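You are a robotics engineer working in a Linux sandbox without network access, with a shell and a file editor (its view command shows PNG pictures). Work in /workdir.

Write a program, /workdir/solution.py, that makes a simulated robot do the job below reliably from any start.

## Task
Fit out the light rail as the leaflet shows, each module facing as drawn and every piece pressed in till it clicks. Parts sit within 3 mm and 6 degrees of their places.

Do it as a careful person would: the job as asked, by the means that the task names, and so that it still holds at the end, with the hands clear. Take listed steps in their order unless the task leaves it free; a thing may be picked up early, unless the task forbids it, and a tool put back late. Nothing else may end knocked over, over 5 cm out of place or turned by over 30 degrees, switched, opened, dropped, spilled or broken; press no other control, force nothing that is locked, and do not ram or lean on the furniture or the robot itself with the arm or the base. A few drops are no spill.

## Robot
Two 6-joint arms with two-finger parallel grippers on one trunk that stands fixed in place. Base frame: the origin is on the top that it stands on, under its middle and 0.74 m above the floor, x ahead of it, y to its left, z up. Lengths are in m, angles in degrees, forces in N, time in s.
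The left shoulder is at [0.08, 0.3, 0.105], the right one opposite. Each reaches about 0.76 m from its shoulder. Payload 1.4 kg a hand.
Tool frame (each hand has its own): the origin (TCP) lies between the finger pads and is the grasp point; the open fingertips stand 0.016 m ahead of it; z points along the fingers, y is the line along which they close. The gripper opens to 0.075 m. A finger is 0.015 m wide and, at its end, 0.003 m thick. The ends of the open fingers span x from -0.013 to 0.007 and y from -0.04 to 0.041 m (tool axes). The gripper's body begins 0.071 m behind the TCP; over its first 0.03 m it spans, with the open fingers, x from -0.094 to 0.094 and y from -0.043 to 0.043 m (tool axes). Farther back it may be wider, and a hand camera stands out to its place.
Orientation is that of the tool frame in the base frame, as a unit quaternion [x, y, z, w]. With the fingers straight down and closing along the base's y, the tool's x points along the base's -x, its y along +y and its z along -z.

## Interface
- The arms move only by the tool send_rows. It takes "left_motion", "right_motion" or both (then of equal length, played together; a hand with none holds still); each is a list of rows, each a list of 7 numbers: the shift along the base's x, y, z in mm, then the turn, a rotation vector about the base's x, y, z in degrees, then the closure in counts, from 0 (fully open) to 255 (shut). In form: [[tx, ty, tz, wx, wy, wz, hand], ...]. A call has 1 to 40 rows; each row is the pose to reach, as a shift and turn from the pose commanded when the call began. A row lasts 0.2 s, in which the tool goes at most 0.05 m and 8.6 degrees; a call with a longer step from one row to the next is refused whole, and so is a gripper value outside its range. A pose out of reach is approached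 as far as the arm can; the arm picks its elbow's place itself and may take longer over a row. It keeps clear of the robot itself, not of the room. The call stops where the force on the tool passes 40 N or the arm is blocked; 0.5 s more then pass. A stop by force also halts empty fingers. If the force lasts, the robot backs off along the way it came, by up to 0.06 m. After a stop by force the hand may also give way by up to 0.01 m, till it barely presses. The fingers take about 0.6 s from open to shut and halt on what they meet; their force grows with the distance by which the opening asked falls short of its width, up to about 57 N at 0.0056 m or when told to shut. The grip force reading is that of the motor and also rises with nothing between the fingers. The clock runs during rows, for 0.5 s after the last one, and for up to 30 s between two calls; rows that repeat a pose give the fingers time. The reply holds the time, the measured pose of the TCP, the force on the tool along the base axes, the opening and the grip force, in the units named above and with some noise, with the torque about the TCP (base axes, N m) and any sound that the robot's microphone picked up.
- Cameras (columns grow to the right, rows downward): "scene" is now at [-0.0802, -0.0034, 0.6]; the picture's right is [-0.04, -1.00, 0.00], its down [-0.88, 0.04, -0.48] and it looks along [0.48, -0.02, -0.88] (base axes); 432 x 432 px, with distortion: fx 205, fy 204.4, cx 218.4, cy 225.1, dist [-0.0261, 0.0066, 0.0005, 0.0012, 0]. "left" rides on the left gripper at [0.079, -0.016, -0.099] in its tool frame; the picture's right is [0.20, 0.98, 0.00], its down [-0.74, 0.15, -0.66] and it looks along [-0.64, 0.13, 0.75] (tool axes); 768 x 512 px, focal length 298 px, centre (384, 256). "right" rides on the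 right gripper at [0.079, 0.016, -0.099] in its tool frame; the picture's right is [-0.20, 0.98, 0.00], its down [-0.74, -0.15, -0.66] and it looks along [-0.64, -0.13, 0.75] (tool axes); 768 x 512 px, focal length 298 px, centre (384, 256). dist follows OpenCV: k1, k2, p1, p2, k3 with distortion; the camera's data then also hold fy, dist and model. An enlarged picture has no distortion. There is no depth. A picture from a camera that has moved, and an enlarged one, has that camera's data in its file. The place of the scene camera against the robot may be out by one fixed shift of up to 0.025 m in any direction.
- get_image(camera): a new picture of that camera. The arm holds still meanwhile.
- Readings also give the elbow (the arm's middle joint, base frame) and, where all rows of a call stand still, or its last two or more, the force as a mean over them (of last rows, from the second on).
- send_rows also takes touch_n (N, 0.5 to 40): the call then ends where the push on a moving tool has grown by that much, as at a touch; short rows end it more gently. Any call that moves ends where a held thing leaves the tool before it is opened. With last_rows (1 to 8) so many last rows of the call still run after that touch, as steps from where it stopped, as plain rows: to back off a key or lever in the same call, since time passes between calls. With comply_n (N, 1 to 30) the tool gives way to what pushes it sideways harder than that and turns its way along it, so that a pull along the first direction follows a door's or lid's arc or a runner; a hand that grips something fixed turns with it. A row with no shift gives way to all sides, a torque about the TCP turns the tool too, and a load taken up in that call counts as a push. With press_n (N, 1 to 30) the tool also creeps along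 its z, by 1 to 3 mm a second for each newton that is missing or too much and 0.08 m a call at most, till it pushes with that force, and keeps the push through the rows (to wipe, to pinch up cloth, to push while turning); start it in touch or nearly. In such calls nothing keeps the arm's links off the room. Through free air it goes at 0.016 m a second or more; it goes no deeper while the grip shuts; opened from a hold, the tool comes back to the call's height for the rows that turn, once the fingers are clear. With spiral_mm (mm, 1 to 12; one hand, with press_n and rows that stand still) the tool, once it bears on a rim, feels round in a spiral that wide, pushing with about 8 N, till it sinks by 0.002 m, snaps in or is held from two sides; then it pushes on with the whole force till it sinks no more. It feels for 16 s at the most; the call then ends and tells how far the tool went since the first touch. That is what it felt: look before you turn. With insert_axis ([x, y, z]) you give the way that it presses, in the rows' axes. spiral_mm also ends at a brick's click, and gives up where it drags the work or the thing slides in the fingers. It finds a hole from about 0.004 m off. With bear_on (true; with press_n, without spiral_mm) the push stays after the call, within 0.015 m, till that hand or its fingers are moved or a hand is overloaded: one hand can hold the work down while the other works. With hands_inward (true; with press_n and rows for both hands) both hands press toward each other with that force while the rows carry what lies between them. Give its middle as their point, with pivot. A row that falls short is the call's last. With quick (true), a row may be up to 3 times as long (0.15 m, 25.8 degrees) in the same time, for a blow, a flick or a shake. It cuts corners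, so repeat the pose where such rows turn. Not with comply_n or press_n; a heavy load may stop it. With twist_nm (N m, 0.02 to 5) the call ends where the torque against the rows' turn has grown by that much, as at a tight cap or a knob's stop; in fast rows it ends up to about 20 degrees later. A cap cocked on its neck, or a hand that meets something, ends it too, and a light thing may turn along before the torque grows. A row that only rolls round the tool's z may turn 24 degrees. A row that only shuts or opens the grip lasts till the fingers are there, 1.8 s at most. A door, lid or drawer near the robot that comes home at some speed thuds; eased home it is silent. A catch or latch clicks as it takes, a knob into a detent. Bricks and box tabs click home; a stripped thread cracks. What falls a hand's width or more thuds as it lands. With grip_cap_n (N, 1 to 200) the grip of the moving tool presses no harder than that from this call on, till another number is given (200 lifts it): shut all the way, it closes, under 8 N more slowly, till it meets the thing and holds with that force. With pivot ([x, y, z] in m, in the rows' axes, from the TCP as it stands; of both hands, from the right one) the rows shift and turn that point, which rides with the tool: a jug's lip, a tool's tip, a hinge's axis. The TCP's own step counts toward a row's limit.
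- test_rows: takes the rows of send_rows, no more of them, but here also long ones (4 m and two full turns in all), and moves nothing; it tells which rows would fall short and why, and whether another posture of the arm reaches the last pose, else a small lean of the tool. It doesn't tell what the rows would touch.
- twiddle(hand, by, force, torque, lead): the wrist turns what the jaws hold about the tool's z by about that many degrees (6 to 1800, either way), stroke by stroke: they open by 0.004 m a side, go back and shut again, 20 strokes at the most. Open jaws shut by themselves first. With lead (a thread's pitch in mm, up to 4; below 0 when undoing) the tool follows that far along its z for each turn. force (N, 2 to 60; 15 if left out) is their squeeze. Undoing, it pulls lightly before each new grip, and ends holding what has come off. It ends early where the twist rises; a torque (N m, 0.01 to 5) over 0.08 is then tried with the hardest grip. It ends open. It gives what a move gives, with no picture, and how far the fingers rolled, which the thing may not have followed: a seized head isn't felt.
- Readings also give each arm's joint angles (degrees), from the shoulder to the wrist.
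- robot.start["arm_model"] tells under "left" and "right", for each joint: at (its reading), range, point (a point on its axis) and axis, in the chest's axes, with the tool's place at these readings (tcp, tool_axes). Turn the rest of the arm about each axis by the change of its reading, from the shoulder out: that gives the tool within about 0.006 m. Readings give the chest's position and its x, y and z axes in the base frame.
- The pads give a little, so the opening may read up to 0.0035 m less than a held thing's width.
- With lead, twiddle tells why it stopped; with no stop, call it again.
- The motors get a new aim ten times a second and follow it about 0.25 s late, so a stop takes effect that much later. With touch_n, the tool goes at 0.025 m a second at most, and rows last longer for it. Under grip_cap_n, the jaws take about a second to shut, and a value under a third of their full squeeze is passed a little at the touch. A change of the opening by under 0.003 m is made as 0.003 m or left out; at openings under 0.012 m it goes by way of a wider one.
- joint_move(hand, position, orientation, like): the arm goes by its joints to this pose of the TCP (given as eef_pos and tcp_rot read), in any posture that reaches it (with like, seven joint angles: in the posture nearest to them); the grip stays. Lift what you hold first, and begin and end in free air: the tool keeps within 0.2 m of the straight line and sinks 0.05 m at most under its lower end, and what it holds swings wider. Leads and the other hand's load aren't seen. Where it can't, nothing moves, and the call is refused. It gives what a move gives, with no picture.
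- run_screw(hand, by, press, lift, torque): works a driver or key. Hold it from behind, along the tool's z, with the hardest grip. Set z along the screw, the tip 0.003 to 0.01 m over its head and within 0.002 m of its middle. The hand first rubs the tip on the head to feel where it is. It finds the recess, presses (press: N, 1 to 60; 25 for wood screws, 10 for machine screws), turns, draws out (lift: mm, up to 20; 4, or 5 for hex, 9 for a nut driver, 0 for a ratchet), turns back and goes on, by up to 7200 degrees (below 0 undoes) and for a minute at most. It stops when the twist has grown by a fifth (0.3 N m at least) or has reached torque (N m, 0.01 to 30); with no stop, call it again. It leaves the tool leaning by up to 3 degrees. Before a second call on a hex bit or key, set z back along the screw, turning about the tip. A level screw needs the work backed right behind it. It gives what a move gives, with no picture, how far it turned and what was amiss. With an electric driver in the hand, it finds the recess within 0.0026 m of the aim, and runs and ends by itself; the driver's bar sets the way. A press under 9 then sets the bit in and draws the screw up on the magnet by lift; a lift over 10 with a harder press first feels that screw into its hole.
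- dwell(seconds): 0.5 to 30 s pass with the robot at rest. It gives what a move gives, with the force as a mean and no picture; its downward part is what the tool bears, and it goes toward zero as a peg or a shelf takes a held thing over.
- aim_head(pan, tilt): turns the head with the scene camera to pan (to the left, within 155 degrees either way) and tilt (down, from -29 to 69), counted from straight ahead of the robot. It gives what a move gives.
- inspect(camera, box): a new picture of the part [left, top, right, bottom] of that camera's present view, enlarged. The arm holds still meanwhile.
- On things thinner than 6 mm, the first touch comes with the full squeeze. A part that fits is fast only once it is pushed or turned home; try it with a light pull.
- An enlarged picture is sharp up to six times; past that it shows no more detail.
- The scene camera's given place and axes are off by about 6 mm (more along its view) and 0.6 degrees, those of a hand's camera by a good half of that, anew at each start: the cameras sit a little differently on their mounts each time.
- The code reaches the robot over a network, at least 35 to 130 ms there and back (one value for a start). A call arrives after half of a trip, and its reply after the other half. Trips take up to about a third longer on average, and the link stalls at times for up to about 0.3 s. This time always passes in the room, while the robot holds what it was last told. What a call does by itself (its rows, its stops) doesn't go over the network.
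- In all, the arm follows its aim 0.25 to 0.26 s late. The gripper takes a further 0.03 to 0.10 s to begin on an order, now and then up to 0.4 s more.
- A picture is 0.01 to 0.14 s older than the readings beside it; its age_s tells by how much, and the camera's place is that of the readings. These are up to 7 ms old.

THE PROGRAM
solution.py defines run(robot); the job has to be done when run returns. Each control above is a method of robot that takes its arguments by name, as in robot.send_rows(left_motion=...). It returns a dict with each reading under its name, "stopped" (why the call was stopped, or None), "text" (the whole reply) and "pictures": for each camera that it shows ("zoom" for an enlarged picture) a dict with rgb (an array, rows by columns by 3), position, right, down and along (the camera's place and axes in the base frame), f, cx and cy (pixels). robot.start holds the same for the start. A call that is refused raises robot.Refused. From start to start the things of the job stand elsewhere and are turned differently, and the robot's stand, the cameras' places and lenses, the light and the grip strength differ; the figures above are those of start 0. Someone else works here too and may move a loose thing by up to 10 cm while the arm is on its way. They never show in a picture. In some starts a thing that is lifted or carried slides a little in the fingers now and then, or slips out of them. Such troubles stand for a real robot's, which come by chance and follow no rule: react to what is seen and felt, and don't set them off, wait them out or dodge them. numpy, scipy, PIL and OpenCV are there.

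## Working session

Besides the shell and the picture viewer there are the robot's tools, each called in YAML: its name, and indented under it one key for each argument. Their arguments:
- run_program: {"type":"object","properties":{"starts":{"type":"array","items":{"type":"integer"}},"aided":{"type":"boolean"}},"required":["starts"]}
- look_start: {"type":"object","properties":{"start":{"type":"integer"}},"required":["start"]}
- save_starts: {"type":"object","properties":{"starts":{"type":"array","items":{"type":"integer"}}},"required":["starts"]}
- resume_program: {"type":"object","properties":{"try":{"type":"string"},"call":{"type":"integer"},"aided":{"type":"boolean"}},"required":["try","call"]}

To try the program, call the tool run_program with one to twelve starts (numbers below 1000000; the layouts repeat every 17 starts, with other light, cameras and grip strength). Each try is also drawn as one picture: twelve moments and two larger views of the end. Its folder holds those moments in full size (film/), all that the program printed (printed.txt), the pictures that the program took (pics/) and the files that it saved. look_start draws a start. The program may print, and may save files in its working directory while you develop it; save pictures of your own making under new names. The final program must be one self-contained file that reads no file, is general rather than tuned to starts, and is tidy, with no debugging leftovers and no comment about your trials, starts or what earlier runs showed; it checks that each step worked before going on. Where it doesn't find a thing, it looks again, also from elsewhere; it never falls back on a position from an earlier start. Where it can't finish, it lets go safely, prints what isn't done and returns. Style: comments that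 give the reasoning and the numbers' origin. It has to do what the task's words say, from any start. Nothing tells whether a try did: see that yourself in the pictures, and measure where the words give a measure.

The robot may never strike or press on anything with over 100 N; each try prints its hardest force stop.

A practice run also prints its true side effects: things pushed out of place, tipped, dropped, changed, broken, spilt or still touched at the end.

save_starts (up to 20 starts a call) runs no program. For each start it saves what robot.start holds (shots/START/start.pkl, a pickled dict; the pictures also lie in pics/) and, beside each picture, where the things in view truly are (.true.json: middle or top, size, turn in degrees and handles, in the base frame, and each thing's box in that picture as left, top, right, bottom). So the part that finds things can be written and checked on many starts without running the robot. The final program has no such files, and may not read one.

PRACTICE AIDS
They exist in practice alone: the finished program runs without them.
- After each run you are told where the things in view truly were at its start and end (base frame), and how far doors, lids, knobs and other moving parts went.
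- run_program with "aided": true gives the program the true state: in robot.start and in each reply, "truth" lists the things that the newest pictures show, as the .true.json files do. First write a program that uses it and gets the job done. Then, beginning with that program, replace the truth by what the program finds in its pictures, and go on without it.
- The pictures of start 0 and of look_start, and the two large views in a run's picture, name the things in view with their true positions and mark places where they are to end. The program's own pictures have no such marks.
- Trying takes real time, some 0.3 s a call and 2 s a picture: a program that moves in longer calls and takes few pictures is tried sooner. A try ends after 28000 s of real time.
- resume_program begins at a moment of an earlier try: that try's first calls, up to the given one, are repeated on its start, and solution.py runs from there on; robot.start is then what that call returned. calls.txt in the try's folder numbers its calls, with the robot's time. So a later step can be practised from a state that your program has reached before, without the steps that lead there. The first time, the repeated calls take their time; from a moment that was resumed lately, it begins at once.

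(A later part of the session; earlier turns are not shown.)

```bash
cd /workdir && cat src/a_geom.py src/b_things.py
```

```text
import contextlib
import itertools

import cv2
import numpy as np
from scipy.linalg import block_diag
from scipy.spatial.transform import Rotation

# ------------------------------------------------------------------ poses
# A pose is a 4 x 4 matrix. Most helpers also take stacks of them.

X, Y, Z = np.eye(3)
CORNERS = np.array([(x, y, z) for x in (-1, 1) for y in (-1, 1) for z in (-1, 1)])


def turn(axis, degrees):
    """Rotation matrices about the axis with this index."""
    a = np.radians(degrees)
    R = np.zeros(np.shape(a) + (3, 3))
    i, j = (axis + 1) % 3, (axis + 2) % 3
    R[..., axis, axis] = 1
    R[..., i, i] = R[..., j, j] = np.cos(a)
    R[..., j, i] = np.sin(a)
    R[..., i, j] = -np.sin(a)
    return R


def pose(R=np.eye(3), t=(0, 0, 0)):
    T = np.zeros(np.broadcast_shapes(np.shape(R)[:-2], np.shape(t)[:-1]) + (4, 4))
    T[..., :3, :3], T[..., :3, 3], T[..., 3, 3] = R, t, 1
    return T


def shift(x=0.0, y=0.0, z=0.0):
    return pose(t=(x, y, z))


def flat(x, y, yaw):
    """A pose on the bench top."""
    return pose(turn(2, yaw), np.stack(np.broadcast_arrays(x, y, 0.0), -1))


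def inv(T):
    Rt = np.swapaxes(T[..., :3, :3], -1, -2)
    return pose(Rt, -(Rt @ T[..., :3, 3:])[..., 0])


def apply(T, P):
    """Points P carried by the pose T, or by each pose of a stack."""
    t = T[..., None, :3, 3] if T.ndim > 2 else T[:3, 3]
    return np.asarray(P) @ np.swapaxes(T[..., :3, :3], -1, -2) + t


def nudge(x):
    """The pose for six numbers: a shift (m) and a rotation vector (rad)."""
    x = np.asarray(x, float)
    return pose(Rotation.from_rotvec(x[..., 3:]).as_matrix(), x[..., :3])


def gap(A, B):
    """The six numbers that lead from pose A to pose B, in A's axes."""
    T = inv(A) @ B
    return np.concatenate([T[..., :3, 3], Rotation.from_matrix(T[..., :3, :3]).as_rotvec()], -1)


def spread(mm, degrees):
    """Standard deviations for such six numbers."""
    return np.r_[np.broadcast_to(mm, 3) / 1000, np.radians(np.broadcast_to(degrees, 3))]


def variance(mm, degrees):
    return np.diag(spread(mm, degrees) ** 2)


def heading(v):
    return np.degrees(np.arctan2(v[..., 1], v[..., 0]))


def norm(v):
    return np.linalg.norm(v, axis=-1)


def unit(v):
    return v / (norm(v)[..., None] + 1e-12)


def ramp(x, zero, one):
    return np.clip((x - zero) / (one - zero), 0, 1)


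def line(a, b, n):
    """The middles of n equal pieces of the line from a to b."""
    t = (np.arange(n)[:, None] + 0.5) / n
    return np.array(a) * (1 - t) + np.array(b) * t


# ------------------------------------------------------------------ the arm
# Lengths and limits are those of robot.start["arm_model"], written out so that the inverse has a
# closed form. Joints, the same for both arms: swing, shoulder, elbow, wrist pitch, wrist side, roll.

SIDE = {"left": 1, "right": -1}
UPPER_ARM = 0.264
FOREARM = np.array([0.245, 0, 0.06])
WRIST_LINK = 0.074
WRIST_TO_TCP = np.array([0.044, 0, 0.1663])
LOWEST = np.array([-148, -88, 16, -88, -88, -118.0])     # the elbow is straight at 14
HIGHEST = np.array([148, 118, 175, 88, 88, 118.0])
DOWN = np.diag([-1.0, 1, -1])


def arm_foot(side):
    return np.array([0.06, 0.3 * SIDE[side], 0.0])


def arm_frames(side, q):
    """Poses of the upper arm, the forearm, the wrist link, the wrist and the tool."""
    q = np.asarray(q, float)
    swing = turn(2, q[..., 0])
    upper = pose(swing @ turn(1, q[..., 1]), arm_foot(side) + swing @ [0.02, 0, 0.105])
    fore = upper @ pose(turn(1, q[..., 2] - 90), UPPER_ARM * Z)
    link = fore @ pose(turn(1, q[..., 3] - 90), FOREARM)
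    wrist = link @ pose(turn(0, q[..., 4]), -WRIST_LINK * Z)
    tool = wrist @ pose(turn(2, q[..., 5]) @ DOWN) @ pose(t=WRIST_TO_TCP)
    return upper, fore, link, wrist, tool


def forward(side, q):
    return arm_frames(side, q)[-1]


def inverse(side, T, stretch=False):
    """Joint angles, elbow up, for tool poses. Where a pose is too far they are not a number, or
    with stretch those of the straight arm."""
    w = T[..., :3, 3] - T[..., :3, :3] @ WRIST_TO_TCP - arm_foot(side) - 0.105 * Z
    swing = heading(w)
    R = turn(2, -swing) @ T[..., :3, :3]
    aside = np.degrees(np.arcsin(np.clip(R[..., 1, 2], -1, 1)))
    pitch = np.degrees(np.arctan2(-R[..., 0, 2], -R[..., 2, 2]))
    roll = heading((turn(0, -aside) @ turn(1, -pitch) @ R @ DOWN)[..., 0])
    out = norm(w[..., :2]) - 0.02 + WRIST_LINK * np.sin(np.radians(pitch))
    up = w[..., 2] + WRIST_LINK * np.cos(np.radians(pitch))
    a, b = UPPER_ARM, norm(FOREARM)
    cosine = (out ** 2 + up ** 2 - a * a - b * b) / (2 * a * b)
    bend = np.where((cosine < 1) | stretch, np.arccos(np.clip(cosine, -1, 1)), np.nan)
    shoulder = np.degrees(np.arctan2(out, up) - np.arctan2(b * np.sin(bend), a + b * np.cos(bend)))
    elbow = np.degrees(bend + np.arctan2(FOREARM[2], FOREARM[0]))
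    return np.stack([swing, shoulder, elbow, pitch + 180 - shoulder - elbow, aside, roll], -1)


def slack(q):
    """Degrees left to the nearest joint limit."""
    return np.nan_to_num(np.minimum(q - LOWEST, HIGHEST - q).min(-1), nan=-99)

# ------------------------------------------------------------------ the things
# Sizes are measured in close-up pictures, with a module's 58 x 40 mm as the scale.
# A part's frame is at the middle of its body: x along the rail, toward a module's button or the
# feed's lamps, and z up as it sits in the rail. The rail's frame is on the bench under its middle,
# x from the feed's end to the other end; the yellow arrow is then on the wall at -y.

MODULE = np.array([0.029, 0.020, 0.013])          # half sizes
CAP = np.array([0.011, 0.020, 0.0155])
ROUNDING = 0.0018
BUTTON_X, BUTTON_HEIGHT = 0.0145, 0.005
PITCH = 0.062                                     # 58 mm, 1 mm of play and a divider of 3 mm
DIVIDERS = np.r_[-0.212, PITCH * np.arange(-3, 4), 0.212]
RAIL_END, WALL_IN, WALL_OUT = 0.2135, 0.0205, 0.0232
FLOOR, COPPER_TOP, DIVIDER_TOP, WALL_TOP = 0.007, 0.0074, 0.0126, 0.016
SCREWS = [np.array([x, y, 0.006]) for x in (-0.124, 0.124) for y in (-0.033, 0.033)]
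LABEL = np.array([[-0.181, -WALL_OUT, 0.002], [-0.153, -WALL_OUT, 0.0125]])
# The leaflet's frame is under the middle of its stand; the board faces -y and leans back.
BOARD_FOOT, BOARD_TOP, BOARD_HALF = np.array([0, -0.0965, 0]), np.array([0, 0.045, 0.265]), 0.21

# What the leaflet shows, in the order of its steps: name, colour, slot counted from the arrow's
# end. The feed's socket and every display are toward that end; the caps' ribs are up.
BUILD = [("feed module", "grey", 1), ("green module", "green", 2), ("red module", "red", 3),
         ("white module", "white", 4), ("yellow module", "yellow", 5),
         ("purple module", "purple", 6), ("first end cap", "dark", 0),
         ("second end cap", "dark", 7)]


class Edges:
    """Points on the edges that a thing shows: where, the way along the edge, the way out of the
    colour that it bounds, how deep that colour is, and whether the edge is part of the outline."""

    def __init__(self):
        self.rows = []

    def add(self, points, along, out, colour, depth, outline=False, weight=1.0):
        self.rows += [(p, along, out, colour, depth, outline, weight) for p in points]

    def box(self, half, eye, colour):
        """The outline of a rounded box: the rays from the eye graze the rounding of some edges."""
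        core = half - ROUNDING
        for k, along in enumerate(np.eye(3)):
            across = np.eye(3)[[k - 1, k - 2]]
            for signs in ((1, 1), (1, -1), (-1, 1), (-1, -1)):
                middle = core * (signs @ across)
                out = unit(np.cross(along, middle - eye))
                out *= np.sign(out @ middle)
                if np.all(across @ out * signs >= 0):
                    ends = middle + np.outer([-1, 1], along) * (core[k] - 0.001)
                    self.add(line(*ends, round(core[k] / 0.0015)) + ROUNDING * out,
                             along, out, colour, 0.003, outline=True)

    def rectangle(self, x0, x1, y, z, outward, colour, depth):
        for x, s in ((x0, -1), (x1, 1)):
            self.add(line((x, 0.001 - y, z), (x, y - 0.001, z), 8), Y, X * s * outward, colour, depth)
            self.add(line((x0 + 0.001, s * y, z), (x1 - 0.001, s * y, z), 9), X, Y * s * outward,
                     colour, depth)

    def arc(self, centre, radius, towards, half_angle, outward, colour, depth, n=14):
        for out in turn(2, towards + np.linspace(-half_angle, half_angle, n))[:, :, 0]:
            self.add([centre + radius * out], np.array([-out[1], out[0], 0]), out * outward,
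                     colour, depth)

    def include(self, other, T, weight):
        R = T[:3, :3]
        self.rows += [(R @ p + T[:3, 3], R @ along, R @ out, colour, depth, False, w * weight)
                      for p, along, out, colour, depth, _, w in other.rows]

    def table(self):
        names = ("at", "along", "out", "colour", "depth", "outline", "weight")
        return {name: np.array(column) for name, column in zip(names, zip(*self.rows))}


class Part:
    def __init__(self, name, colour, slot):
        self.name, self.colour, self.slot = name, colour, slot
        self.is_cap = colour == "dark"
        self.half = CAP if self.is_cap else MODULE
        self.spot = None          # where it lies on the bench, while it does and is found
        self.last_seen = 0.3 * X  # where to begin a search for it
        self.top_known = False    # whether the face that belongs up has been told from its opposite
        self.failures = []        # arm and tool pose of each grasp that has failed
        self.in_rail = None       # pose in the rail's frame, once it is there

    def seat(self):
        return shift(DIVIDERS[self.slot:self.slot + 2].mean(), 0, FLOOR + self.half[2])

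    def edges(self, eye):
        e, top = Edges(), self.half[2]
        # A cap shines when seen at a slant. Only near the white rail need it be told by its darkness.
        loose = self.in_rail is None and not isinstance(self.spot, Hold)
        e.box(self.half, eye, "drab" if self.is_cap and loose else self.colour)
        if self.is_cap or eye[2] - top < 0.2 * norm(eye):
            return e
        if self.colour == "grey":
            e.rectangle(-0.025, 0.025, 0.015, top, -1, "light", 0.002)       # the dark label
            e.rectangle(-0.021, -0.0028, 0.0085, top, 1, "white", 0.001)     # the socket's frame
        else:
            e.rectangle(-0.0254, -0.0015, 0.009, top, -1, self.colour, 0.002)    # the display
            near = heading(eye - BUTTON_X * X)
            e.arc(np.array([BUTTON_X, 0, top]), 0.0117, near, 80, -1, self.colour, 0.0012)
            if self.colour != "white":
                e.arc(np.array([BUTTON_X, 0, top + BUTTON_HEIGHT]), 0.01, near + 180, 95, 1,
                      "white", 0.003)
        return e

    def screens(self, T):
        """Boxes with which a thing hides some of its own edges."""
        return []

    def boxes(self, T):
        """The space that it fills, as pairs of a pose and half sizes."""
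        if self.colour in ("dark", "grey"):
            return [(T, self.half)]
        button = T @ shift(BUTTON_X, 0, self.half[2] + BUTTON_HEIGHT / 2)
        return [(T, self.half), (button, np.array([0.0105, 0.0105, BUTTON_HEIGHT / 2]))]

    def balls(self, T):
        """Its corners, edges and faces as balls."""
        grid = np.mgrid[-1:2, -1:2, -1:2].reshape(3, -1).T
        return balls(apply(T, (self.half - 0.004) * grid), 0.005)

    def lowest(self, R):
        """How far it reaches below its middle when turned by R."""
        return np.abs(R[..., 2, :]) @ (self.half - ROUNDING) + ROUNDING

    def faces(self):
        """The ways in which it can lie, as far as its shape tells them apart; the usual one first."""
        return [ON_END[0], UPRIGHT, ON_SIDE[0]] if self.is_cap else [UPRIGHT, *ON_SIDE, *ON_END, OVERTURNED]

    def resting(self, face, x, y, yaw):
        """Poses on the bench; face turns the part so that the wanted side is up."""
        return flat(x, y, yaw) @ pose(face, self.lowest(face) * Z)

    def laid_flat(self, T):
        """The resting pose that is nearest to this one."""
        face = max((UPRIGHT, *ON_END, *ON_SIDE, OVERTURNED), key=lambda face: face[2] @ T[2, :3])
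        R = T[:3, :3] @ face.T
        return self.resting(face, *T[:2, 3], heading(R[:, 0] + np.cross(R[:, 1], Z)))


UPRIGHT = np.eye(3)
ON_END = [turn(1, -90), turn(1, 90)]
ON_SIDE = [turn(0, 90), turn(0, -90)]
OVERTURNED = turn(0, 180)


class Rail:
    name, colour = "rail", None

    def __init__(self, parts):
        self.parts, self.spot = parts, None

    def fitted(self):
        return [p for p in self.parts if p.in_rail is not None]

    def edges(self, eye):
        e, taken = Edges(), [p.slot for p in self.fitted()]
        for slot in range(8):
            if slot in taken:
                continue
            a, b = DIVIDERS[slot:slot + 2]
            # The floor mirrors a divider, so its foot is a less sure edge than its top.
            for x, s in ((a + 0.0015, 1), (b - 0.0015, -1)):
                z, weight = (COPPER_TOP, 0.6) if s * (eye[0] - x) > 0 else (DIVIDER_TOP, 1.0)
                e.add(line((x, -0.017, z), (x, 0.017, z), 12), Y, X * s, "dark", 0.0015,
                      weight=weight)
            if 0 < slot < 7:
                for y, s in ((-0.009, -1), (-0.004, 1), (0.004, -1), (0.009, 1)):
                    e.add(line((a + 0.007, y, COPPER_TOP), (b - 0.007, y, COPPER_TOP), 6), X, Y * s,
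                          "copper", 0.002)
        for s in (-1, 1):
            e.add(line((-0.21, s * WALL_OUT, WALL_TOP), (0.21, s * WALL_OUT, WALL_TOP), 60), X,
                  Y * s, "white", 0.0012, outline=True)
            for y in (-0.0218, 0.0218):
                e.add([(s * RAIL_END, y, WALL_TOP)], Y, X * s, "white", 0.003, outline=True)
        for screw in SCREWS:
            e.arc(screw, 0.0034, 0, 162, 1, "white", 0.0017, n=10)
        for p in self.fitted():
            e.include(p.edges(apply(inv(p.in_rail), eye)), p.in_rail, 0.5)
        return e

    def screens(self, T):
        half = np.array([RAIL_END, (WALL_OUT - WALL_IN) / 2, WALL_TOP / 2])
        walls = [(T @ shift(0, s * (WALL_IN + half[1]), half[2]), half) for s in (-1, 1)]
        return walls + [(T @ p.in_rail, p.half - 0.0008) for p in self.fitted()]

    def boxes(self, T):
        body = (T @ shift(z=WALL_TOP / 2), np.array([RAIL_END, WALL_OUT, WALL_TOP / 2]))
        feet = [(T @ shift(x, 0, 0.003), np.array([0.01, 0.043, 0.003])) for x in (-0.124, 0.124)]
        return [body] + feet


class Leaflet:
    name, colour = "leaflet", None
    up = BOARD_TOP - BOARD_FOOT
    board = pose(turn(0, -heading(up[[2, 1]])), (BOARD_FOOT + BOARD_TOP) / 2)

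    def __init__(self):
        self.spot = None

    def edges(self, eye):
        e = Edges()
        for s, middle in ((-1, BOARD_FOOT), (1, BOARD_TOP)):
            across = s * BOARD_HALF * X
            e.add(line(middle - across, middle + across, 40), X, s * unit(self.up), "pale", 0.005)
            e.add(line(BOARD_FOOT + across, BOARD_TOP + across, 30), unit(self.up), s * X, "pale", 0.005)
            e.add(line(BOARD_FOOT + across, across - BOARD_FOOT, 20), Y, s * X, "pale", 0.005)
        e.add(line(-BOARD_HALF * X, BOARD_HALF * X, 40) - BOARD_FOOT, X, Y, "pale", 0.005)
        return e

    def screens(self, T):
        return self.boxes(T)[:1]

    def boxes(self, T):
        """The board, and the stand behind it as steps under the board."""
        boxes = [(T @ self.board, np.array([BOARD_HALF, 0.004, norm(self.up) / 2]))]
        for share in (0.05, 0.45, 0.85):
            _, front, top = BOARD_FOOT + share * self.up
            half = np.array([BOARD_HALF, (-BOARD_FOOT[1] - front) / 2, top / 2])
            boxes.append((T @ shift(0, front + half[1], half[2]), half))
        return boxes


# ------------------------------------------------------------------ the robot's own shape
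# Taken from pictures of the hand and the trunk. A finger is a wedge; each of its sections gives
# z, the least and the greatest x, and the thickness, in the tool's frame.

TIP = 0.016
FINGER = np.array([[TIP, -0.006, 0.006, 0.003], [0.0, -0.017, 0.007, 0.006],
                   [-0.025, -0.042, 0.008, 0.013], [-0.049, -0.088, 0.009, 0.026],
                   [-0.062, -0.094, 0.009, 0.030]])
PALM = np.array([[x, y, z] for x in (-0.094, 0.009) for y in (-0.047, 0.047)
                 for z in (-0.062, -0.085)])
FULL_OPENING = 0.075


def balls(points, radius):
    return np.c_[points, np.full(len(points), radius)]


def hand_balls(side, opening):
    """The hand as balls (x, y, z, radius) in the tool's frame: fingers first, then its bulk."""
    fingers = []
    for z in (0.0145, 0.009, 0.002, -0.008, -0.02, -0.035, -0.056):
        low, high, thick = (np.interp(-z, -FINGER[:, 0], FINGER[:, k]) for k in (1, 2, 3))
        radius = min(thick / 2, 0.008)
        for x in np.linspace(low + radius, high - radius, 3):
            fingers += [(x, s * (opening / 2 + thick - radius), z, radius) for s in (-1, 1)]
    y = -0.018 * SIDE[side]
    bulk = [balls([(x, y, -0.076) for x in (-0.082, -0.044, -0.006) for y in (-0.034, 0, 0.034)],
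                  0.015),
            balls(line((-0.044, 0, -0.085), (-0.044, 0, -0.19), 3), 0.034),
            balls(line((-0.015, 0, -0.115), (0.08, y, -0.11), 4), 0.009),
            balls([(0.088, y, -0.11)], 0.019)]
    return np.array(fingers), np.vstack(bulk)


LINK_BALLS = [balls(line((0, 0, 0.02), (0, 0, 0.24), 10), 0.029 + 0.011 * np.linspace(-1, 1, 10) ** 2),
              np.vstack([balls([(0, 0, 0), (0.02, 0, 0.05)], 0.055),
                         balls(line((0.04, 0, 0.06), (0.27, 0, 0.06), 5), 0.043)]),
              balls([(0.04, 0, -0.03), (0.045, 0, -0.074), (0.075, 0, -0.074)], 0.037)]
TRUNK_BALLS = np.vstack([balls([(0, 0, 0.012)], 0.058), balls([(0, 0, 0.07)], 0.045),
                         balls(line((0, 0, 0.09), (-0.16, 0, 0.56), 16), 0.026)])


def placed(T, some):
    radii = np.broadcast_to(some[:, 3:], T.shape[:-2] + (len(some), 1))
    return np.concatenate([apply(T, some[:, :3]), radii], -1)


def foot_balls(side):
    return balls(arm_foot(side) + line((0, 0, 0), (0.015, 0, 0.13), 3), 0.052)


def foot_plate(side):
    return pose(t=arm_foot(side) + 0.004 * Z), np.array([0.04, 0.102, 0.004])


def arm_balls(side, q, opening):
    frames = arm_frames(side, q)
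    links = [placed(T, some) for T, some in zip(frames, LINK_BALLS)]
    return np.vstack(links + [placed(frames[-1], np.vstack(hand_balls(side, opening))),
                              foot_balls(side)])
```

```bash
cd /workdir && cat src/c_vision.py src/d_estimate.py
```

```text
# ------------------------------------------------------------------ seeing
# Colours are told by ratios, which brightness and a mild colour cast leave alone. Each map goes
# from 0 to 1. Upright faces mirror the blue bench, so the neutral colours allow some blue.

def blueness(r, b):
    return (b - r) / (b + r + 20)


COLOURS = {
    "bench": lambda r, g, b: (ramp(blueness(r, b), 0.25, 0.42) * ramp(g / (r + 5), 1.0, 1.3)
                              * ramp(b / (g + 5), 0.95, 1.15)),
    "copper": lambda r, g, b: (ramp(blueness(r, b), -0.18, -0.35) * ramp(g / (r + 5), 0.3, 0.42)
                               * ramp(g / (r + 5), 0.87, 0.77)),
    "white": lambda r, g, b: (ramp(np.minimum(r, b), 60, 140) * ramp(g / (r + 5), 0.75, 0.85)
                              * ramp(blueness(r, b), 0.35, 0.2)),
    "warm": lambda r, g, b: ramp(blueness(r, b), 0.05, -0.15),
    "dark": lambda r, g, b: ramp(np.maximum(r, g), 115, 80) * ramp(abs(blueness(r, b)), 0.42, 0.25),
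    "drab": lambda r, g, b: ramp(np.maximum(r, g), 200, 160) * ramp(abs(blueness(r, b)), 0.42, 0.25),
    "grey": lambda r, g, b: ramp(abs(blueness(r, b)), 0.35, 0.2) * ramp(g, 30, 60) * ramp(g, 225, 185),
    "red": lambda r, g, b: ramp((r - np.maximum(g, b)) / (r + 30), 0.38, 0.52),
    "green": lambda r, g, b: ramp((g - np.maximum(r, b)) / (g + 30), 0.05, 0.2),
    "yellow": lambda r, g, b: ramp(blueness(r, b), -0.25, -0.42) * ramp(g / (r + 5), 0.62, 0.72),
    "purple": lambda r, g, b: (ramp((r - g) / (r + 30), 0.0, 0.12)
                               * ramp((b - g) / (b + 30), 0.15, 0.3)),
    "pale": lambda r, g, b: np.minimum(r, b) / 200,
    "light": lambda r, g, b: np.minimum(g / 150, 1),
}


def sample(image, uv, outside=np.nan):
    """The image at the pixels uv. OpenCV wants them as a table with short rows."""
    n = uv.size // 2
    table = np.zeros((n // 256 + 1, 256, 2), np.float32)
    table.reshape(-1, 2)[:n] = uv.reshape(-1, 2)
    out = cv2.remap(image, table, None, cv2.INTER_LINEAR, borderMode=cv2.BORDER_CONSTANT,
                    borderValue=(outside,) * 3)
    return out.reshape(-1, *image.shape[2:])[:n].reshape(uv.shape[:-1] + image.shape[2:])


class Picture:
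    """An undistorted picture, the pose T of its camera, where the robot hides the view and where
    the rail is."""

    def __init__(self, data):
        self.rgb = data["rgb"].astype(np.float32)
        self.f, self.centre = data["f"], np.array([data["cx"], data["cy"]]) - 0.5
        axes = Rotation.from_matrix(np.c_[data["right"], data["down"], data["along"]])
        self.T = pose(axes.as_matrix(), data["position"])
        self.hidden, self.rail = np.zeros((2, *self.rgb.shape[:2]), np.float32)
        self.maps = {}

    @property
    def eye(self):
        return self.T[:3, 3]

    def pixels(self, P):
        C = (P - self.eye) @ self.T[:3, :3]
        return np.clip(self.centre + self.f * C[..., :2] / np.maximum(C[..., 2:], 1e-3), -9e3, 9e3)

    def hide_hull(self, P, margin):
        hull = cv2.convexHull(self.pixels(P).astype(np.int32))
        cv2.fillConvexPoly(self.hidden, hull, 1)
        cv2.polylines(self.hidden, [hull], True, 1, max(1, round(2 * margin * self.f)))

    def fill_box(self, mask, T, half):
        """Marks the pixels of a box, or of as much of it as lies in front of the camera."""
        P = apply(T, half * np.mgrid[-1:1:5j, -1:1:5j, -1:1:5j].reshape(3, -1).T)
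        P = P[unit(P - self.eye) @ self.T[:3, 2] > 0.15]
        if len(P):
            cv2.fillConvexPoly(mask, cv2.convexHull(self.pixels(P).astype(np.int32)), 1)

    def hide_balls(self, some, margin):
        for ball in some:
            way = ball[:3] - self.eye
            if unit(way) @ self.T[:3, 2] > 0.45:
                a = unit(np.cross(way, self.T[:3, 0]))
                rim = turn(2, np.arange(0, 360, 30))[:, :2, 0] @ [a, np.cross(unit(way), a)]
                self.hide_hull(ball[:3] + rim * (ball[3] + margin), 0)

    def hide_hand(self, tool, opening):
        # The margin covers the 3 mm by which the camera may sit off its given place.
        for s in (-1, 1):
            rings = [[(x, s * (opening / 2 + y), z) for x in (low, high) for y in (0, thick)]
                     for z, low, high, thick in FINGER]
            for a, b in zip(rings, rings[1:]):
                self.hide_hull(apply(tool, a + b), 0.015)
        self.hide_hull(apply(tool, PALM), 0.015)

    def map(self, colour, blur=0):
        """How much each pixel is of this colour; not a number where the robot hides it."""
        if (colour, blur) not in self.maps:
            m = COLOURS[colour](*cv2.split(cv2.GaussianBlur(self.rgb, (0, 0), 0.7)))
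            m = cv2.GaussianBlur(m, (0, 0), blur) if blur else m
            self.maps[colour, blur] = np.where(self.hidden > 0, np.nan, m).astype(np.float32)
        return self.maps[colour, blur]

    def read(self, colour, P, blur=0):
        return sample(self.map(colour, blur), self.pixels(P))


def behind(P, eye, boxes):
    """Which of the points P some box hides from the eye. A box doesn't hide its own surface."""
    hit = np.zeros(len(P), bool)
    for T, half in boxes:
        start, way = apply(inv(T), eye), (P - eye) @ T[:3, :3] + 1e-12
        a, b = (-half - start) / way, (half - start) / way
        enter, leave = np.minimum(a, b).max(1), np.maximum(a, b).min(1)
        hit |= ((leave - enter) * norm(way) > 0.0015) & (enter < 1 - 0.002 / norm(way)) & (leave > 0)
    return hit


def visible_edges(thing, T, picture, blockers):
    edges = thing.edges(apply(inv(T), picture.eye)).table()
    P = apply(T, edges["at"])
    keep = ~behind(P, picture.eye, blockers + thing.screens(T))
    if thing.colour in ("white", "grey"):           # such an outline is lost against the white rail
        keep &= ~edges["outline"] | (sample(picture.rail, picture.pixels(P), 0) == 0)
    return {name: column[keep] for name, column in edges.items()}


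def likeness(picture, edges, poses, blur=0, on_bench=True):
    """For each pose, the sum over the edges of how well their two sides match, and how many of the
    edges are in view. A loose thing's outline should have the bench outside it."""
    total, count = np.zeros(len(poses)), np.zeros(len(poses))
    for colour in set(edges["colour"]):
        for outline in (False, True):
            k = (edges["colour"] == colour) & (edges["outline"] == outline)
            if k.any():
                at, out, depth = edges["at"][k], edges["out"][k], edges["depth"][k, None]
                inner = picture.read(colour, apply(poses, at - out * depth), blur)
                beyond = apply(poses, at + out * np.maximum(depth, 0.0025 * outline))
                if outline and on_bench:
                    match = inner * picture.read("bench", beyond, blur)
                else:
                    match = inner - picture.read(colour, beyond, blur)
                total += np.nansum(match, 1)
                count += np.isfinite(match).sum(1)
    return total, count


def evolve(score, T, cover, basin):
    """The best pose near T, given its covariance. A match shows only within its basin, so poses are
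    first strewn densely enough to hit it, and the best of them bred. Then a cloud narrows in."""
    draw, firmness = np.random.default_rng(0), np.linalg.inv(cover)

    def ranked(x, progress):
        return x[np.argsort((x @ firmness * x).sum(1) - score(T @ nudge(x), progress))]

    def cloud(cover, n):
        return draw.normal(size=(n, 6)) @ np.linalg.cholesky(cover).T

    mean, narrow = np.zeros(6), np.linalg.inv(firmness + np.linalg.inv(basin))
    cells = np.sqrt(np.linalg.det(cover) / np.linalg.det(narrow))
    if cells > 8:
        x = cloud(cover, int(np.clip(30 * cells, 400, 8000)))
        for width in (0.8, 0.6, 0.4):
            x = np.repeat(ranked(x, 0)[:40], 12, 0) + width * cloud(narrow, 480)
        mean = ranked(x, 0)[0]
    for progress in (0, 0.2, 0.4, 0.6, 0.8):
        best = ranked(np.vstack([mean, mean + cloud(narrow, 200)]), progress)[:20]
        mean, narrow = best.mean(0), 1.2 * np.cov(best.T) + 0.1 * narrow
    return T @ nudge(mean)


def search(picture, thing, T, cover, blockers, frame=None, on_bench=True):
    """Coarse fit by colours. The covariance is that of the given frame, else of T."""
    frame = T if frame is None else frame
    edges, rest = visible_edges(thing, T, picture, blockers), inv(frame) @ T
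    if not len(edges["at"]):
        return T
    size = np.median(norm(apply(rest, edges["at"])))
    widest = min(cover[:3, :3].max() ** 0.5 / 2, 0.002) * picture.f / norm(frame[:3, 3] - picture.eye)

    def score(frames, progress):
        blur = round(widest * (1 - progress) ** 2)
        return np.concatenate([likeness(picture, edges, some @ rest, blur, on_bench)[0]
                               for some in np.array_split(frames, 1 + len(frames) // 1000)])

    return evolve(score, frame, cover, variance(3, np.degrees(0.003 / size))) @ rest


def find_edges(picture, edges, T, reach):
    """Looks across each expected edge, up to reach pixels, for the sharpest step out of its colour.
    Gives the steps' pixels, the directions looked along, which were in view and which found."""
    P = apply(T, edges["at"])
    uv = picture.pixels(P)
    along, out = (picture.pixels(P + 1e-4 * edges[k] @ T[:3, :3].T) - uv for k in ("along", "out"))
    across = unit(along[:, ::-1] * [1, -1])
    across *= np.sign((across * out).sum(1))[:, None]
    offsets = np.arange(-reach - 2, reach + 2.1, 0.5)
    strip = uv[:, None] + across[:, None] * offsets[:, None]
    colour = np.zeros(strip.shape[:2])
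    for name in set(edges["colour"]):
        k = edges["colour"] == name
        colour[k] = sample(picture.map(name), strip[k])
    rgb = sample(picture.rgb, strip, 0)
    step = norm(rgb[:, :-4] - rgb[:, 4:])
    before, here, after = step[:, 1:-3], step[:, 2:-2], step[:, 3:-1]
    leaves = np.clip(np.nan_to_num(colour[:, :-8] - colour[:, 8:]), 0, 0.6)
    gain = here * leaves * (here >= before) * (here >= after)
    k = np.arange(len(P)), gain.argmax(1)
    peak = 0.25 * (before[k] - after[k]) / (before[k] - 2 * here[k] + after[k] - 1e-6)
    in_view = np.isfinite(colour).all(1) & ((P - picture.eye) @ picture.T[:3, 2] > 0.03)
    found = in_view & (gain[k] > 2.5)
    return uv + across * (offsets[k[1] + 4] + peak * found)[:, None], across, in_view, found


class Fit:
    """A thing's pose T, fitted to its edges in some pictures, starting from a pose with this
    covariance in the given frame. share is the part of the edges in view that agree with the result,
    count their number, and cover the covariance that remains."""

    def __init__(self, pictures, thing, T, cover, blockers, frame=None, reaches=(6, 4, 2.5, 1.5)):
        frame = T if frame is None else frame
        rest, x = inv(frame) @ T, np.zeros(6)
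        for reach in reaches:
            now = frame @ nudge(x) @ rest
            views = []
            for picture in pictures:
                # An enlarged picture is searched over more of its pixels, though a smaller angle.
                wide = reach * np.sqrt(max(picture.f / pictures[0].f, 1))
                edges = visible_edges(thing, now, picture, blockers)
                uv, across, in_view, found = find_edges(picture, edges, now, wide)
                views.append((picture, apply(rest, edges["at"][found]), uv[found], across[found],
                              edges["weight"][found], wide, in_view.sum()))
            for _ in range(4):
                F = frame @ nudge(x)
                H = np.linalg.inv(cover)
                g, self.count = -H @ x, 0
                for picture, at, uv, across, weight, wide, _ in views:
                    P = apply(F, at)
                    miss = ((uv - picture.pixels(P)) * across).sum(1)
                    C = apply(inv(picture.T), P)
                    pull = np.c_[across, -(across * C[:, :2]).sum(1) / C[:, 2]] * picture.f / C[:, 2:]
                    pull = pull @ picture.T[:3, :3].T @ F[:3, :3]
                    J = np.c_[pull, np.cross(at, pull)]
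                    w = weight ** 2 / (1 + (3 * miss / wide) ** 2)
                    H, g = H + J.T @ (J * w[:, None]), g + J.T @ (w * miss)
                    self.count += int((abs(miss) < 0.6 * wide).sum())
                x = x + np.linalg.solve(H, g)
        self.T = frame @ nudge(x) @ rest
        self.share = self.count / max(sum(view[-1] for view in views), 1)
        self.cover = np.linalg.inv(H)

# ------------------------------------------------------------------ what is where
# The joint readings are off by degrees and the cameras by millimetres. One Kalman filter holds
# these errors together with the places of the things; every sighting of a thing that lies flat on
# the bench improves both.

class Estimate:
    def __init__(self):
        self.x, self.cover = np.zeros(0), np.zeros((0, 0))

    def add(self, sigma):
        """Takes in new unknowns, first guessed to be zero, and gives their indices."""
        self.x = np.r_[self.x, np.zeros(len(sigma))]
        self.cover = block_diag(self.cover, np.diag(np.square(sigma)))
        return np.arange(len(self.x) - len(sigma), len(self.x))

    def loosen(self, index, sigma):
        self.cover[index, index] += np.square(sigma)

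    @staticmethod
    def slope(model, index, x):
        """The pose that the model gives for x, and how it changes with x."""
        T, J = model(x), np.zeros((6, len(x)))
        J[:, index] = gap(T, np.array([model(x + 1e-5 * e) for e in np.eye(len(x))[index]])).T / 1e-5
        return T, J

    def doubt(self, model, index):
        J = self.slope(model, index, self.x)[1]
        return J @ self.cover @ J.T

    def update(self, model, index, seen, cover):
        """Takes in a measured pose, unless it is over seven standard deviations off."""
        x = self.x
        for _ in range(3):
            T, J = self.slope(model, index, x)
            miss = gap(T, seen) + J @ (x - self.x)
            S = J @ self.cover @ J.T + cover
            gain = self.cover @ J.T @ np.linalg.inv(S)
            x = self.x + gain @ miss
        if miss @ np.linalg.solve(S, miss) > 7 ** 2:
            return False
        self.x, self.cover = x, self.cover - gain @ S @ gain.T
        return True


class Spot:
    """Where a thing lies: a first pose, and unknown corrections to it along the base's axes.
    Height and tilt are unknown only for a thing that isn't flat on the bench."""

    def __init__(self, estimate, T, mm=50, degrees=15, level=True):
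        self.estimate, self.first, self.level = estimate, T, level
        self.free = [0, 1, 5] if level else list(range(6))
        self.index = estimate.add(spread(mm, degrees)[self.free])

    def model(self, x):
        change = np.zeros(6)
        change[self.free] = x[self.index]
        return pose(nudge(change)[:3, :3] @ self.first[:3, :3], self.first[:3, 3] + change[:3])

    @property
    def T(self):
        return self.model(self.estimate.x)


class Hold:
    """Where a part is in a hand. The flat pads centre and square it; between them it may lie
    anyhow, and slide."""

    def __init__(self, arm, in_tool):
        self.arm, self.estimate = arm, arm.estimate
        across = np.argmax(abs(in_tool[1, :3]))
        way = in_tool[:3, across] * np.sign(in_tool[1, across])
        square = nudge(np.r_[0, 0, 0, np.cross(way, Y)])[:3, :3]
        self.middle, self.turned = in_tool[:3, 3] * [1, 0, 1], square @ in_tool[:3, :3]
        self.own = self.estimate.add(spread([3, 0.25, 3], [0.4, 3, 0.4]))
        self.index = np.r_[self.own, arm.joint_errors]

    def in_tool(self, x=None):
        x = self.estimate.x if x is None else x
        return pose(t=self.middle) @ nudge(x[self.own]) @ pose(self.turned)

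    def model(self, x):
        return self.arm.model(x) @ self.in_tool(x)

    @property
    def T(self):
        return self.model(self.estimate.x)

    def may_have_slid(self, mm, degrees):
        self.estimate.loosen(self.own, spread([mm, 0.02, mm], [0.1, degrees, 0.1]))


def sight(estimate, picture, thing, place, blockers, frame=np.eye(4), guess=None, cover=None, least=30):
    """Fits a thing near where it is expected, and tells the filter. The frame, given in the thing's
    own, is about the middle of what is seen of it. Tells whether the thing was there."""
    def model(x):
        return inv(picture.model(x)) @ place.model(x) @ frame

    picture.T, T = picture.model(estimate.x), place.T if guess is None else guess
    if likeness(picture, visible_edges(thing, T, picture, blockers), T[None])[1][0] < least:
        return False
    index = np.unique(np.r_[picture.index, place.index])
    if cover is None:
        cover = 2 * estimate.doubt(model, index) + variance(0.7, 0.3)
    T = search(picture, thing, T, cover, blockers, T @ frame, isinstance(place, Spot))
    fit = Fit([picture], thing, T, 9 * np.diag(np.diag(cover)), blockers, T @ frame)
    moved = gap(place.T @ frame, fit.T @ frame)  #DEV
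    good = fit.share > 0.7 and fit.count >= least and estimate.update(
        model, index, inv(picture.T) @ fit.T @ frame, fit.cover + variance(0.1, 0.05))
    trace(2, "sight", thing.name, good, round(fit.share, 2), fit.count, "moved", moved, "left", gap(picture.T @ model(estimate.x), fit.T @ frame), "sig", np.sqrt(np.diag(cover)))
    picture.T = picture.model(estimate.x)
    return good
```

```bash
cd /workdir && cat src/e_arm.py src/f_head.py src/g_find.py
```

```text
# ------------------------------------------------------------------ driving an arm
# A joint is a spring with friction: it stays behind its command by a dead band, and beyond that
# presses in proportion to the distance. Both figures are measured from commands and readings.

PLAY = np.array([0.25, 0.65, 0.52, 0.40, 0.30, 0.40])      # degrees, half the dead band
STIFFNESS = np.array([80, 80, 80, 10, 10, 10])             # N m per radian
PARKED = np.array([50.0, -8, 68, 85, 0, 0])                # the hand is then above the leaflet's top


def lead(way):
    """How far commands have to be ahead for the joints to move this way."""
    return PLAY * np.clip(way / 0.03, -1, 1)


class Setback(Exception):
    """A step didn't go as planned."""


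class Link:
    """The robot's controls, and the newest of its readings."""

    def __init__(self, robot):
        self.robot, self.readings = robot, dict(robot.start)

    def call(self, control, **arguments):
        try:
            reply = getattr(self.robot, control)(**arguments)
        except self.robot.Refused as refusal:
            raise Setback(f"{control} was refused: {refusal}") from None
        self.readings.update(reply)
        return reply


class Arm:
    """Joint angles here are the true ones as far as they are known, not the readings."""

    def __init__(self, link, estimate, side):
        self.link, self.estimate, self.side = link, estimate, side
        self.lens = link.readings["pictures"][side]
        self.mount = inv(self.read_pose) @ Picture(self.lens).T
        # The wrist's readings are the worst; the figures for the mount are the stated ones.
        self.joint_errors = estimate.add([0.8, 1.0, 1.2, 2.5, 2.5, 3.0])
        self.mount_errors = estimate.add(spread(2.2, 0.3))
        self.aim, self.asked = self.read_pose, FULL_OPENING      # as last commanded
        self.last_looked, self.parked = self.q, PARKED * [SIDE[side], 1, 1, 1, 1, 1]
        self.clicked = False

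    def reading(self, name):
        return self.link.readings[f"{self.side}_{name}"]

    @property
    def read_pose(self):
        return pose(Rotation.from_quat(self.reading("tcp_rot")).as_matrix(), self.reading("eef_pos"))

    @property
    def q(self):
        return inverse(self.side, self.read_pose, True) + self.estimate.x[self.joint_errors]

    @property
    def sent(self):
        return inverse(self.side, self.aim, True) + self.estimate.x[self.joint_errors]

    def model(self, x):
        return forward(self.side, inverse(self.side, self.read_pose, True) + x[self.joint_errors])

    @property
    def tool(self):
        return forward(self.side, self.q)

    @property
    def opening(self):
        return self.reading("gripper_width")

    def look(self, box=None):
        if box is None:
            data = self.link.call("get_image", camera=self.side)["pictures"][self.side]
        else:
            data = self.link.call("inspect", camera=self.side, box=box)["pictures"]["zoom"]
        # The joints' errors change with the posture, by about 0.2 degrees over a long move.
        travel = abs(self.q - self.last_looked).max()
        self.estimate.loosen(self.joint_errors, 0.03 + 0.2 * np.sqrt(min(travel / 40, 1)))
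        self.last_looked, read = self.q, inverse(self.side, self.read_pose, True)
        picture = Picture(data)
        picture.camera, picture.index = self, np.r_[self.joint_errors, self.mount_errors]
        picture.model = lambda x: (forward(self.side, read + x[self.joint_errors]) @ self.mount
                                   @ nudge(x[self.mount_errors]))
        picture.T = picture.model(self.estimate.x)
        picture.hide_hand(self.tool, self.opening)
        return picture

    def look_at(self, point, radius):
        """An enlarged picture round a point, from where the hand is."""
        seen = apply(inv(self.tool @ self.mount), point)
        size = np.array(self.lens["rgb"].shape[1::-1])
        half = size * np.clip(self.lens["f"] * radius / seen[2] / size[1], 1 / 12, 1 / 2)
        middle = np.clip(size / 2 + self.lens["f"] * seen[:2] / seen[2], half, size - half)
        return self.look(np.r_[middle - half, middle + half].round().astype(int).tolist())

    def send(self, path):
        """Commands these joint angles, one row each."""
        path = np.array(path) - self.estimate.x[self.joint_errors]
        if not np.isfinite(path).all():
            raise Setback("a pose is out of reach")
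        poses = forward(self.side, np.clip(path, LOWEST - 1, HIGHEST + 1))
        closure = round(255 * (1 - self.asked / FULL_OPENING))
        while len(poses):
            turns = Rotation.from_matrix(poses[:40, :3, :3] @ self.aim[:3, :3].T).as_rotvec(degrees=True)
            n = np.argmax(np.r_[norm(turns) > 130, True])       # rotation vectors wrap at 180
            rows = [[*map(float, 1000 * (T[:3, 3] - self.aim[:3, 3])), *map(float, w), closure]
                    for T, w in zip(poses[:n], turns)]
            reply = self.link.call("send_rows", **{self.side + "_motion": rows})
            self.clicked |= "snap" in reply["text"] or "click" in reply["text"]
            trace(1 if "heard" in reply["text"] else 9, [l for l in reply["text"].split("\n") if "heard" in l])
            self.aim, poses = self.read_pose if reply["stopped"] else poses[n - 1], poses[n:]
            if reply["stopped"]:
                raise Setback(f"the {self.side} arm stopped: {reply['stopped']}")

    def learn(self, q):
        """Commands are relative, so a miss in free air (from sag, or from a stop that has shifted
        the command) is made up for by taking the last command to lie that way, too."""
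        trace(2, "learn", list((self.q - q).round(2)))
        sent = self.sent + 0.6 * np.clip(self.q - q, -0.4, 0.4)
        self.aim = forward(self.side, sent - self.estimate.x[self.joint_errors])

    def travel(self, corners, mm=32, degrees=6):
        """Goes on straight lines in joint space through the corners, by so much a row."""
        fine = np.vstack([np.linspace(a, b, 40) for a, b in zip([self.q, *corners], corners)])
        T = forward(self.side, fine)
        moves = gap(T[:-1], T[1:])
        cost = np.max([norm(moves[:, :3]) * 1000 / mm, np.degrees(norm(moves[:, 3:])) / degrees,
                       abs(np.diff(fine, axis=0)).max(1) / (1.5 * degrees)], 0)
        way = np.r_[0, np.cumsum(cost + 1e-9)]
        # Half steps at both ends keep a held part from being jerked.
        marks = np.cumsum(np.r_[0.5, np.ones(int(way[-1])), 0.5])
        path = np.array([np.interp(marks * way[-1] / marks[-1], way, joint) for joint in fine.T]).T
        self.send([*path, path[-1] + 0.7 * lead(path[-1] - path[-2])])

    def glide(self, T, mm=10, learn=True):
        """Goes straight to a tool pose, after taking up the joints' play."""
        move = gap(self.tool, T)
        n = 2 + int(max(norm(move[:3]) * 1000 / mm, np.degrees(norm(move[3:])) / 4))
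        path = inverse(self.side, self.tool @ nudge(np.linspace(0 * move, move, n)), True)
        self.send([*path, path[-1]] + lead(path[-1] - path[0]))
        if learn:
            self.learn(path[-1])

    def withdraw(self, T):
        self.glide(T, mm=14, learn=False)

    def descent(self, T):
        """The ways that the joints turn as the tool goes down from this pose."""
        q, lower = inverse(self.side, np.array([T, shift(z=-0.01) @ T]))
        return q, np.where(lower - q > -0.01, 1.0, -1.0)

    def poise(self, T):
        """Comes to a tool pose close by with each joint's play taken up as for going down from it.
        It then goes down without a step sideways."""
        q, way = self.descent(T)
        back, ahead = q + lead(-way) - 0.25 * way, q + lead(way)
        self.send([back, back, q, ahead, ahead])
        self.learn(q)

    def bear(self, T, point, forces):
        """Commands the tool poses T so that a point, given in the tool's frame, pushes straight
        down with these forces. A lower pose alone would let the soft wrist walk sideways."""
        rows = []
        for at, force in zip(T, forces):
            q, way = self.descent(at)
            heights = apply(forward(self.side, [q, *(q + 0.01 * np.eye(6))]), [point])[:, 0, 2]
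            torques = force * (heights[0] - heights[1:]) / np.radians(0.01)
            rows.append(q + lead(way) + np.degrees(torques / STIFFNESS))
        # Under load the links give, by about 0.01 degrees a newton, which the readings don't show.
        self.estimate.loosen(self.joint_errors, 0.01 * max(forces))
        self.send(rows)

    def relax(self):
        """Brings the command back to where the arm is, so that it presses on nothing."""
        self.send(np.linspace(self.sent, self.q, 3 + int(abs(self.q - self.sent).max() / 2))[1:])

    def grip(self, width):
        """Sets the opening; zero is the full squeeze."""
        if width != self.asked:
            self.asked = width
            self.send([self.sent] * 2)
# ------------------------------------------------------------------ the head

PAN_AXIS = np.array([-0.16, 0, 0.6])


class Head:
    def __init__(self, link, estimate):
        self.link, self.estimate = link, estimate
        self.lens = link.readings["pictures"]["scene"]
        # The stated errors: one shift of up to 25 mm, and the camera's seat on the head.
        self.shift_errors = estimate.add([0.012] * 3)
        self.mount_errors = estimate.add(spread([3, 3, 5], 0.4))

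    def look(self, pan, elevation, half_angle):
        """An enlarged picture, centred so many degrees below the horizon."""
        tilt = min(elevation, 69)
        if norm(np.subtract(self.link.readings["head pan, tilt"], (pan, tilt))) > 0.5:
            self.link.call("aim_head", pan=float(pan), tilt=float(tilt))
        f, size = self.lens["f"], len(self.lens["rgb"])
        half = min(f * np.tan(np.radians(half_angle)), size / 2 - 12)
        row = min(self.lens["cy"] + f * np.tan(np.radians(elevation - tilt)), size - half)
        box = np.array([self.lens["cx"], row] * 2) + half * np.array([-1, -1, 1, 1])
        reply = self.link.call("inspect", camera="scene", box=box.astype(int).tolist())
        picture = Picture(reply["pictures"]["zoom"])
        given = picture.T
        picture.camera, picture.index = self, np.r_[self.shift_errors, self.mount_errors]
        picture.model = lambda x: shift(*x[self.shift_errors]) @ given @ nudge(x[self.mount_errors])
        picture.T = picture.model(self.estimate.x)
        return picture

    def look_at(self, point, radius):
        way = point - PAN_AXIS
        out = norm(way[:2]) - 0.082          # the camera sits so far ahead of the pan axis
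        return self.look(np.clip(heading(way), -150, 150), np.degrees(np.arctan2(-way[2], out)),
                         max(np.degrees(np.arctan2(radius, np.hypot(out, way[2]))), 9))

    def sweep(self):
        """Pictures that cover the bench as far as the arms reach."""
        return [self.look(*tile, 27) for tile in ((-75, 53), (-25, 53), (0, 88), (25, 53), (75, 53))]
# ------------------------------------------------------------------ finding things anywhere

CELL = 0.005
GRID = np.stack(np.broadcast_arrays(np.arange(-0.35, 0.95, CELL)[:, None],
                                    np.arange(-0.95, 0.95, CELL), 0.0), -1)
REACH = np.min([norm(GRID - arm_foot(side)) for side in SIDE], 0)     # from the nearer arm's foot


def from_above(pictures, colour, height):
    """A colour's map, laid on a level plane; not a number where no picture shows that plane."""
    maps = np.array([picture.read(colour, GRID + height * Z) for picture in pictures])
    seen = np.isfinite(maps).sum(0)
    return (np.nansum(maps, 0) / np.where(seen, seen, np.nan)).astype(np.float32)


def on_grid(grid_map, P):
    return sample(grid_map, (P[..., 1::-1] - GRID[0, 0, 1::-1]) / CELL)


def smoothed(grid_map, size):
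    return cv2.blur(np.nan_to_num(grid_map), (round(size / CELL),) * 2)


def bench_map(pictures):
    """1 on the bench top, which is convex. The thin blue legs of other benches are left out."""
    blue = (smoothed(from_above(pictures, "bench", 0), 0.06) > 0.85).astype(np.uint8)
    _, labels, stats, _ = cv2.connectedComponentsWithStats(cv2.dilate(blue, np.ones((33, 33))))
    top = cv2.dilate(blue * (labels == 1 + np.argmax(stats[1:, cv2.CC_STAT_AREA])), np.ones((9, 9)))
    return cv2.fillConvexPoly(np.zeros(blue.shape, np.float32), cv2.convexHull(cv2.findNonZero(top)), 1)


def guess_leaflet(pictures):
    """The pose at which the board and its foot cover the most paper and the least bench and floor."""
    draw = np.random.default_rng(0)
    views = []
    for picture in pictures:
        uv = draw.uniform(1, len(picture.rgb) - 2, (2500, 2))
        rays = np.c_[(uv - picture.centre) / picture.f, np.ones(len(uv))] @ picture.T[:3, :3].T
        r, g, b = sample(picture.rgb, uv).T
        views.append((picture.eye, rays, sample(picture.map("bench"), uv), b / (r + 5),
                      (np.minimum(r, g) > 80) & (g > 0.8 * r)))
    # The floor is a yellower white than the paper, and there is more of it.
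    floor = np.nanmedian(np.concatenate([tint[bright & (bench < 0.1)] for _, _, bench, tint, bright in views]))
    worths = [np.nan_to_num(bright * (1 - bench) * (2 * ramp(tint / floor, 1.08, 1.2) - 1) - bench)
              for _, _, bench, tint, bright in views]
    sheets = (Leaflet.board @ pose(turn(0, 90)), norm(Leaflet.up) / 2), (np.eye(4), -BOARD_FOOT[1])

    def score(poses, _=None, step=1):
        total = 0
        for (eye, rays, *_), worth in zip(views, worths):
            k = np.flatnonzero(abs(worth) > 0.3)[::step]
            hit = False
            for sheet, half in sheets:
                T = inv(poses @ sheet).astype(np.float32)
                start, way = apply(T, eye[None].astype(np.float32)), T[:, :3, :3] @ rays[k].T.astype(np.float32)
                far = -start[..., 2] / (way[:, 2] + 1e-9)
                hit = hit | ((far > 0) & (abs(start[..., 0] + far * way[:, 0]) < BOARD_HALF)
                             & (abs(start[..., 1] + far * way[:, 1]) < half))
            total += step * (hit @ worth[k])
        return total

    spots = GRID[::9, ::9].reshape(-1, 3)
    spots = spots[on_grid(smoothed(from_above(pictures, "bench", 0), 0.5), spots) > 0.05]
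    tried = []
    for yaw in range(0, 360, 15):
        poses = flat(spots[:, 0], spots[:, 1], yaw)
        scores = score(poses, step=6)
        tried.append((scores.max(), poses[np.argmax(scores)]))
    tried.sort(key=lambda entry: -entry[0])
    found = np.array([evolve(lambda poses, _: score(poses, step=2) / 4, T, variance([25, 25, 6], [0.01, 0.01, 7]), variance(60, 25))
                      for _, T in tried[:8]])
    scores = score(found)
    trace(2, "leaflet", floor, [(round(s), round(heading(T[:3, 0]))) for s, T in zip(scores, found)])
    return found[np.argmax(scores)] if scores.max() > 40 else None


def guess_rail(pictures, rail, blockers):
    """First a strip of copper and white with bench on both sides, then the pattern along it."""
    copper, white, bench = (from_above(pictures, c, FLOOR) for c in ("copper", "white", "bench"))
    copper, white = smoothed(copper, 0.02), smoothed(white, 0.02)
    strip = np.sqrt(np.minimum(copper, 0.25) * white) * ramp(smoothed(bench, 0.12), 0.1, 0.3)
    seeds = GRID.reshape(-1, 3)[np.argsort(-strip.ravel())[:240:4]]
    poses = flat(seeds[:, :1], seeds[:, 1:2], np.arange(0, 180, 2)).reshape(-1, 1, 4, 4)
    poses = (poses @ pose(t=np.outer(np.arange(-0.18, 0.19, 0.03), X))).reshape(-1, 4, 4)
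    middle = apply(poses, line(-0.19 * X, 0.19 * X, 16))
    score = np.nansum(on_grid(strip, middle) - 0.3 * on_grid(bench, middle), 1)
    T = poses[np.argmax(score)]
    views = [(picture, visible_edges(rail, T, picture, blockers)) for picture in pictures]
    views = [view for view in views if likeness(*view, T[None])[1][0] > 20]

    def match(poses, progress):
        blur = round(1.2 * (1 - progress))
        return sum(likeness(*view, poses, blur)[0] for view in views)

    # The camera's unknown height shows as a shift of the rail along the line of sight.
    ray = T[:3, 3] - pictures[0].eye
    found = [evolve(match, T @ shift(x) @ pose(t=T[:3, :3].T @ ray / ray[2] * z),
                    variance([15, 4, 2], [0.2, 0.2, 1.2]), variance(3, 1))
             for x in (-0.04, 0, 0.04) for z in (-0.02, 0, 0.02)] if views else []
    if not found:
        return None
    found = np.array(found)
    trace(2, "rail", score.max(), match(found, 1))
    return found[np.argmax(match(found, 1))]


def blobs(pictures, part, known):
    """Middles of patches of the part's colour and size that have bench all around them, the
    likeliest first, each with the picture that shows it. Known things count neither way."""
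    ring = (abs(norm(np.mgrid[-13:14, -13:14].T) * CELL - 0.056) < 0.008).astype(np.float32)
    found = []
    for picture in pictures:
        covered = np.zeros_like(picture.hidden)
        for T, half in known:
            picture.fill_box(covered, T, half + 0.003)
        uv = picture.pixels(GRID + 0.015 * Z)
        colour, bench = (sample(np.where(covered, np.nan, picture.map(c)), uv) for c in (part.colour, "bench"))
        around, seen = (cv2.filter2D(np.nan_to_num(m), -1, ring / ring.sum()) for m in (bench, 1 + 0 * bench))
        score = smoothed(colour, 0.025 if part.is_cap else 0.045) * ramp(around / (seen + 0.08), 0.45, 0.85)
        peaks = (score == cv2.dilate(score, np.ones((7, 7)))) & (score > 0.1) & (REACH < 0.8)
        found += [(value, point + 0.015 * Z, picture) for value, point in zip(score[peaks], GRID[peaks])]
    kept = []
    for value, point, picture in sorted(found, key=lambda entry: -entry[0]):
        if all(norm(point - other) > 0.03 for other, *_ in kept):
            kept.append((point, picture, value))
    return kept


def match_part(picture, part, faces, middle, blockers, radius=0.012):
    """The best of the poses in which the part can lie near there, and how well it matches (0 to 1)."""
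    steps = np.linspace(-radius, radius, 7)
    offsets = pose(t=np.stack(np.broadcast_arrays(steps[:, None], steps, 0), -1).reshape(-1, 3))
    blur = round(0.0015 * picture.f / norm(middle - picture.eye))
    tried = []
    for face in faces:
        for yaw in range(0, 180 if part.is_cap else 360, 15):
            T = part.resting(face, *middle[:2], yaw)
            edges = visible_edges(part, T, picture, blockers)
            total, count = likeness(picture, edges, offsets @ T, blur)
            tried.append(((total / (count + 15)).max(), (offsets @ T)[np.argmax(total / (count + 15))], face))
    results = []
    for _ in range(4 + len(faces)):
        _, T, face = max(tried, key=lambda entry: entry[0])
        tried = [entry for entry in tried if norm(gap(entry[1], T)[3:]) > np.radians(35)] or tried
        cover = variance(abs(face.T @ [3, 3, 1]), abs(face.T @ [0.3, 0.3, 8]))
        fit = Fit([picture], part, search(picture, part, T, cover, blockers), cover, blockers)
        total, count = likeness(picture, visible_edges(part, fit.T, picture, blockers), fit.T[None])
        results.append((fit.share * total[0] / (count[0] + 15), part.laid_flat(fit.T)))
    trace(2, "match", part.name, [(round(float(v), 2), round(heading(T[:3, 1]))) for v, T in results])
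    return max(results, key=lambda result: result[0])
```

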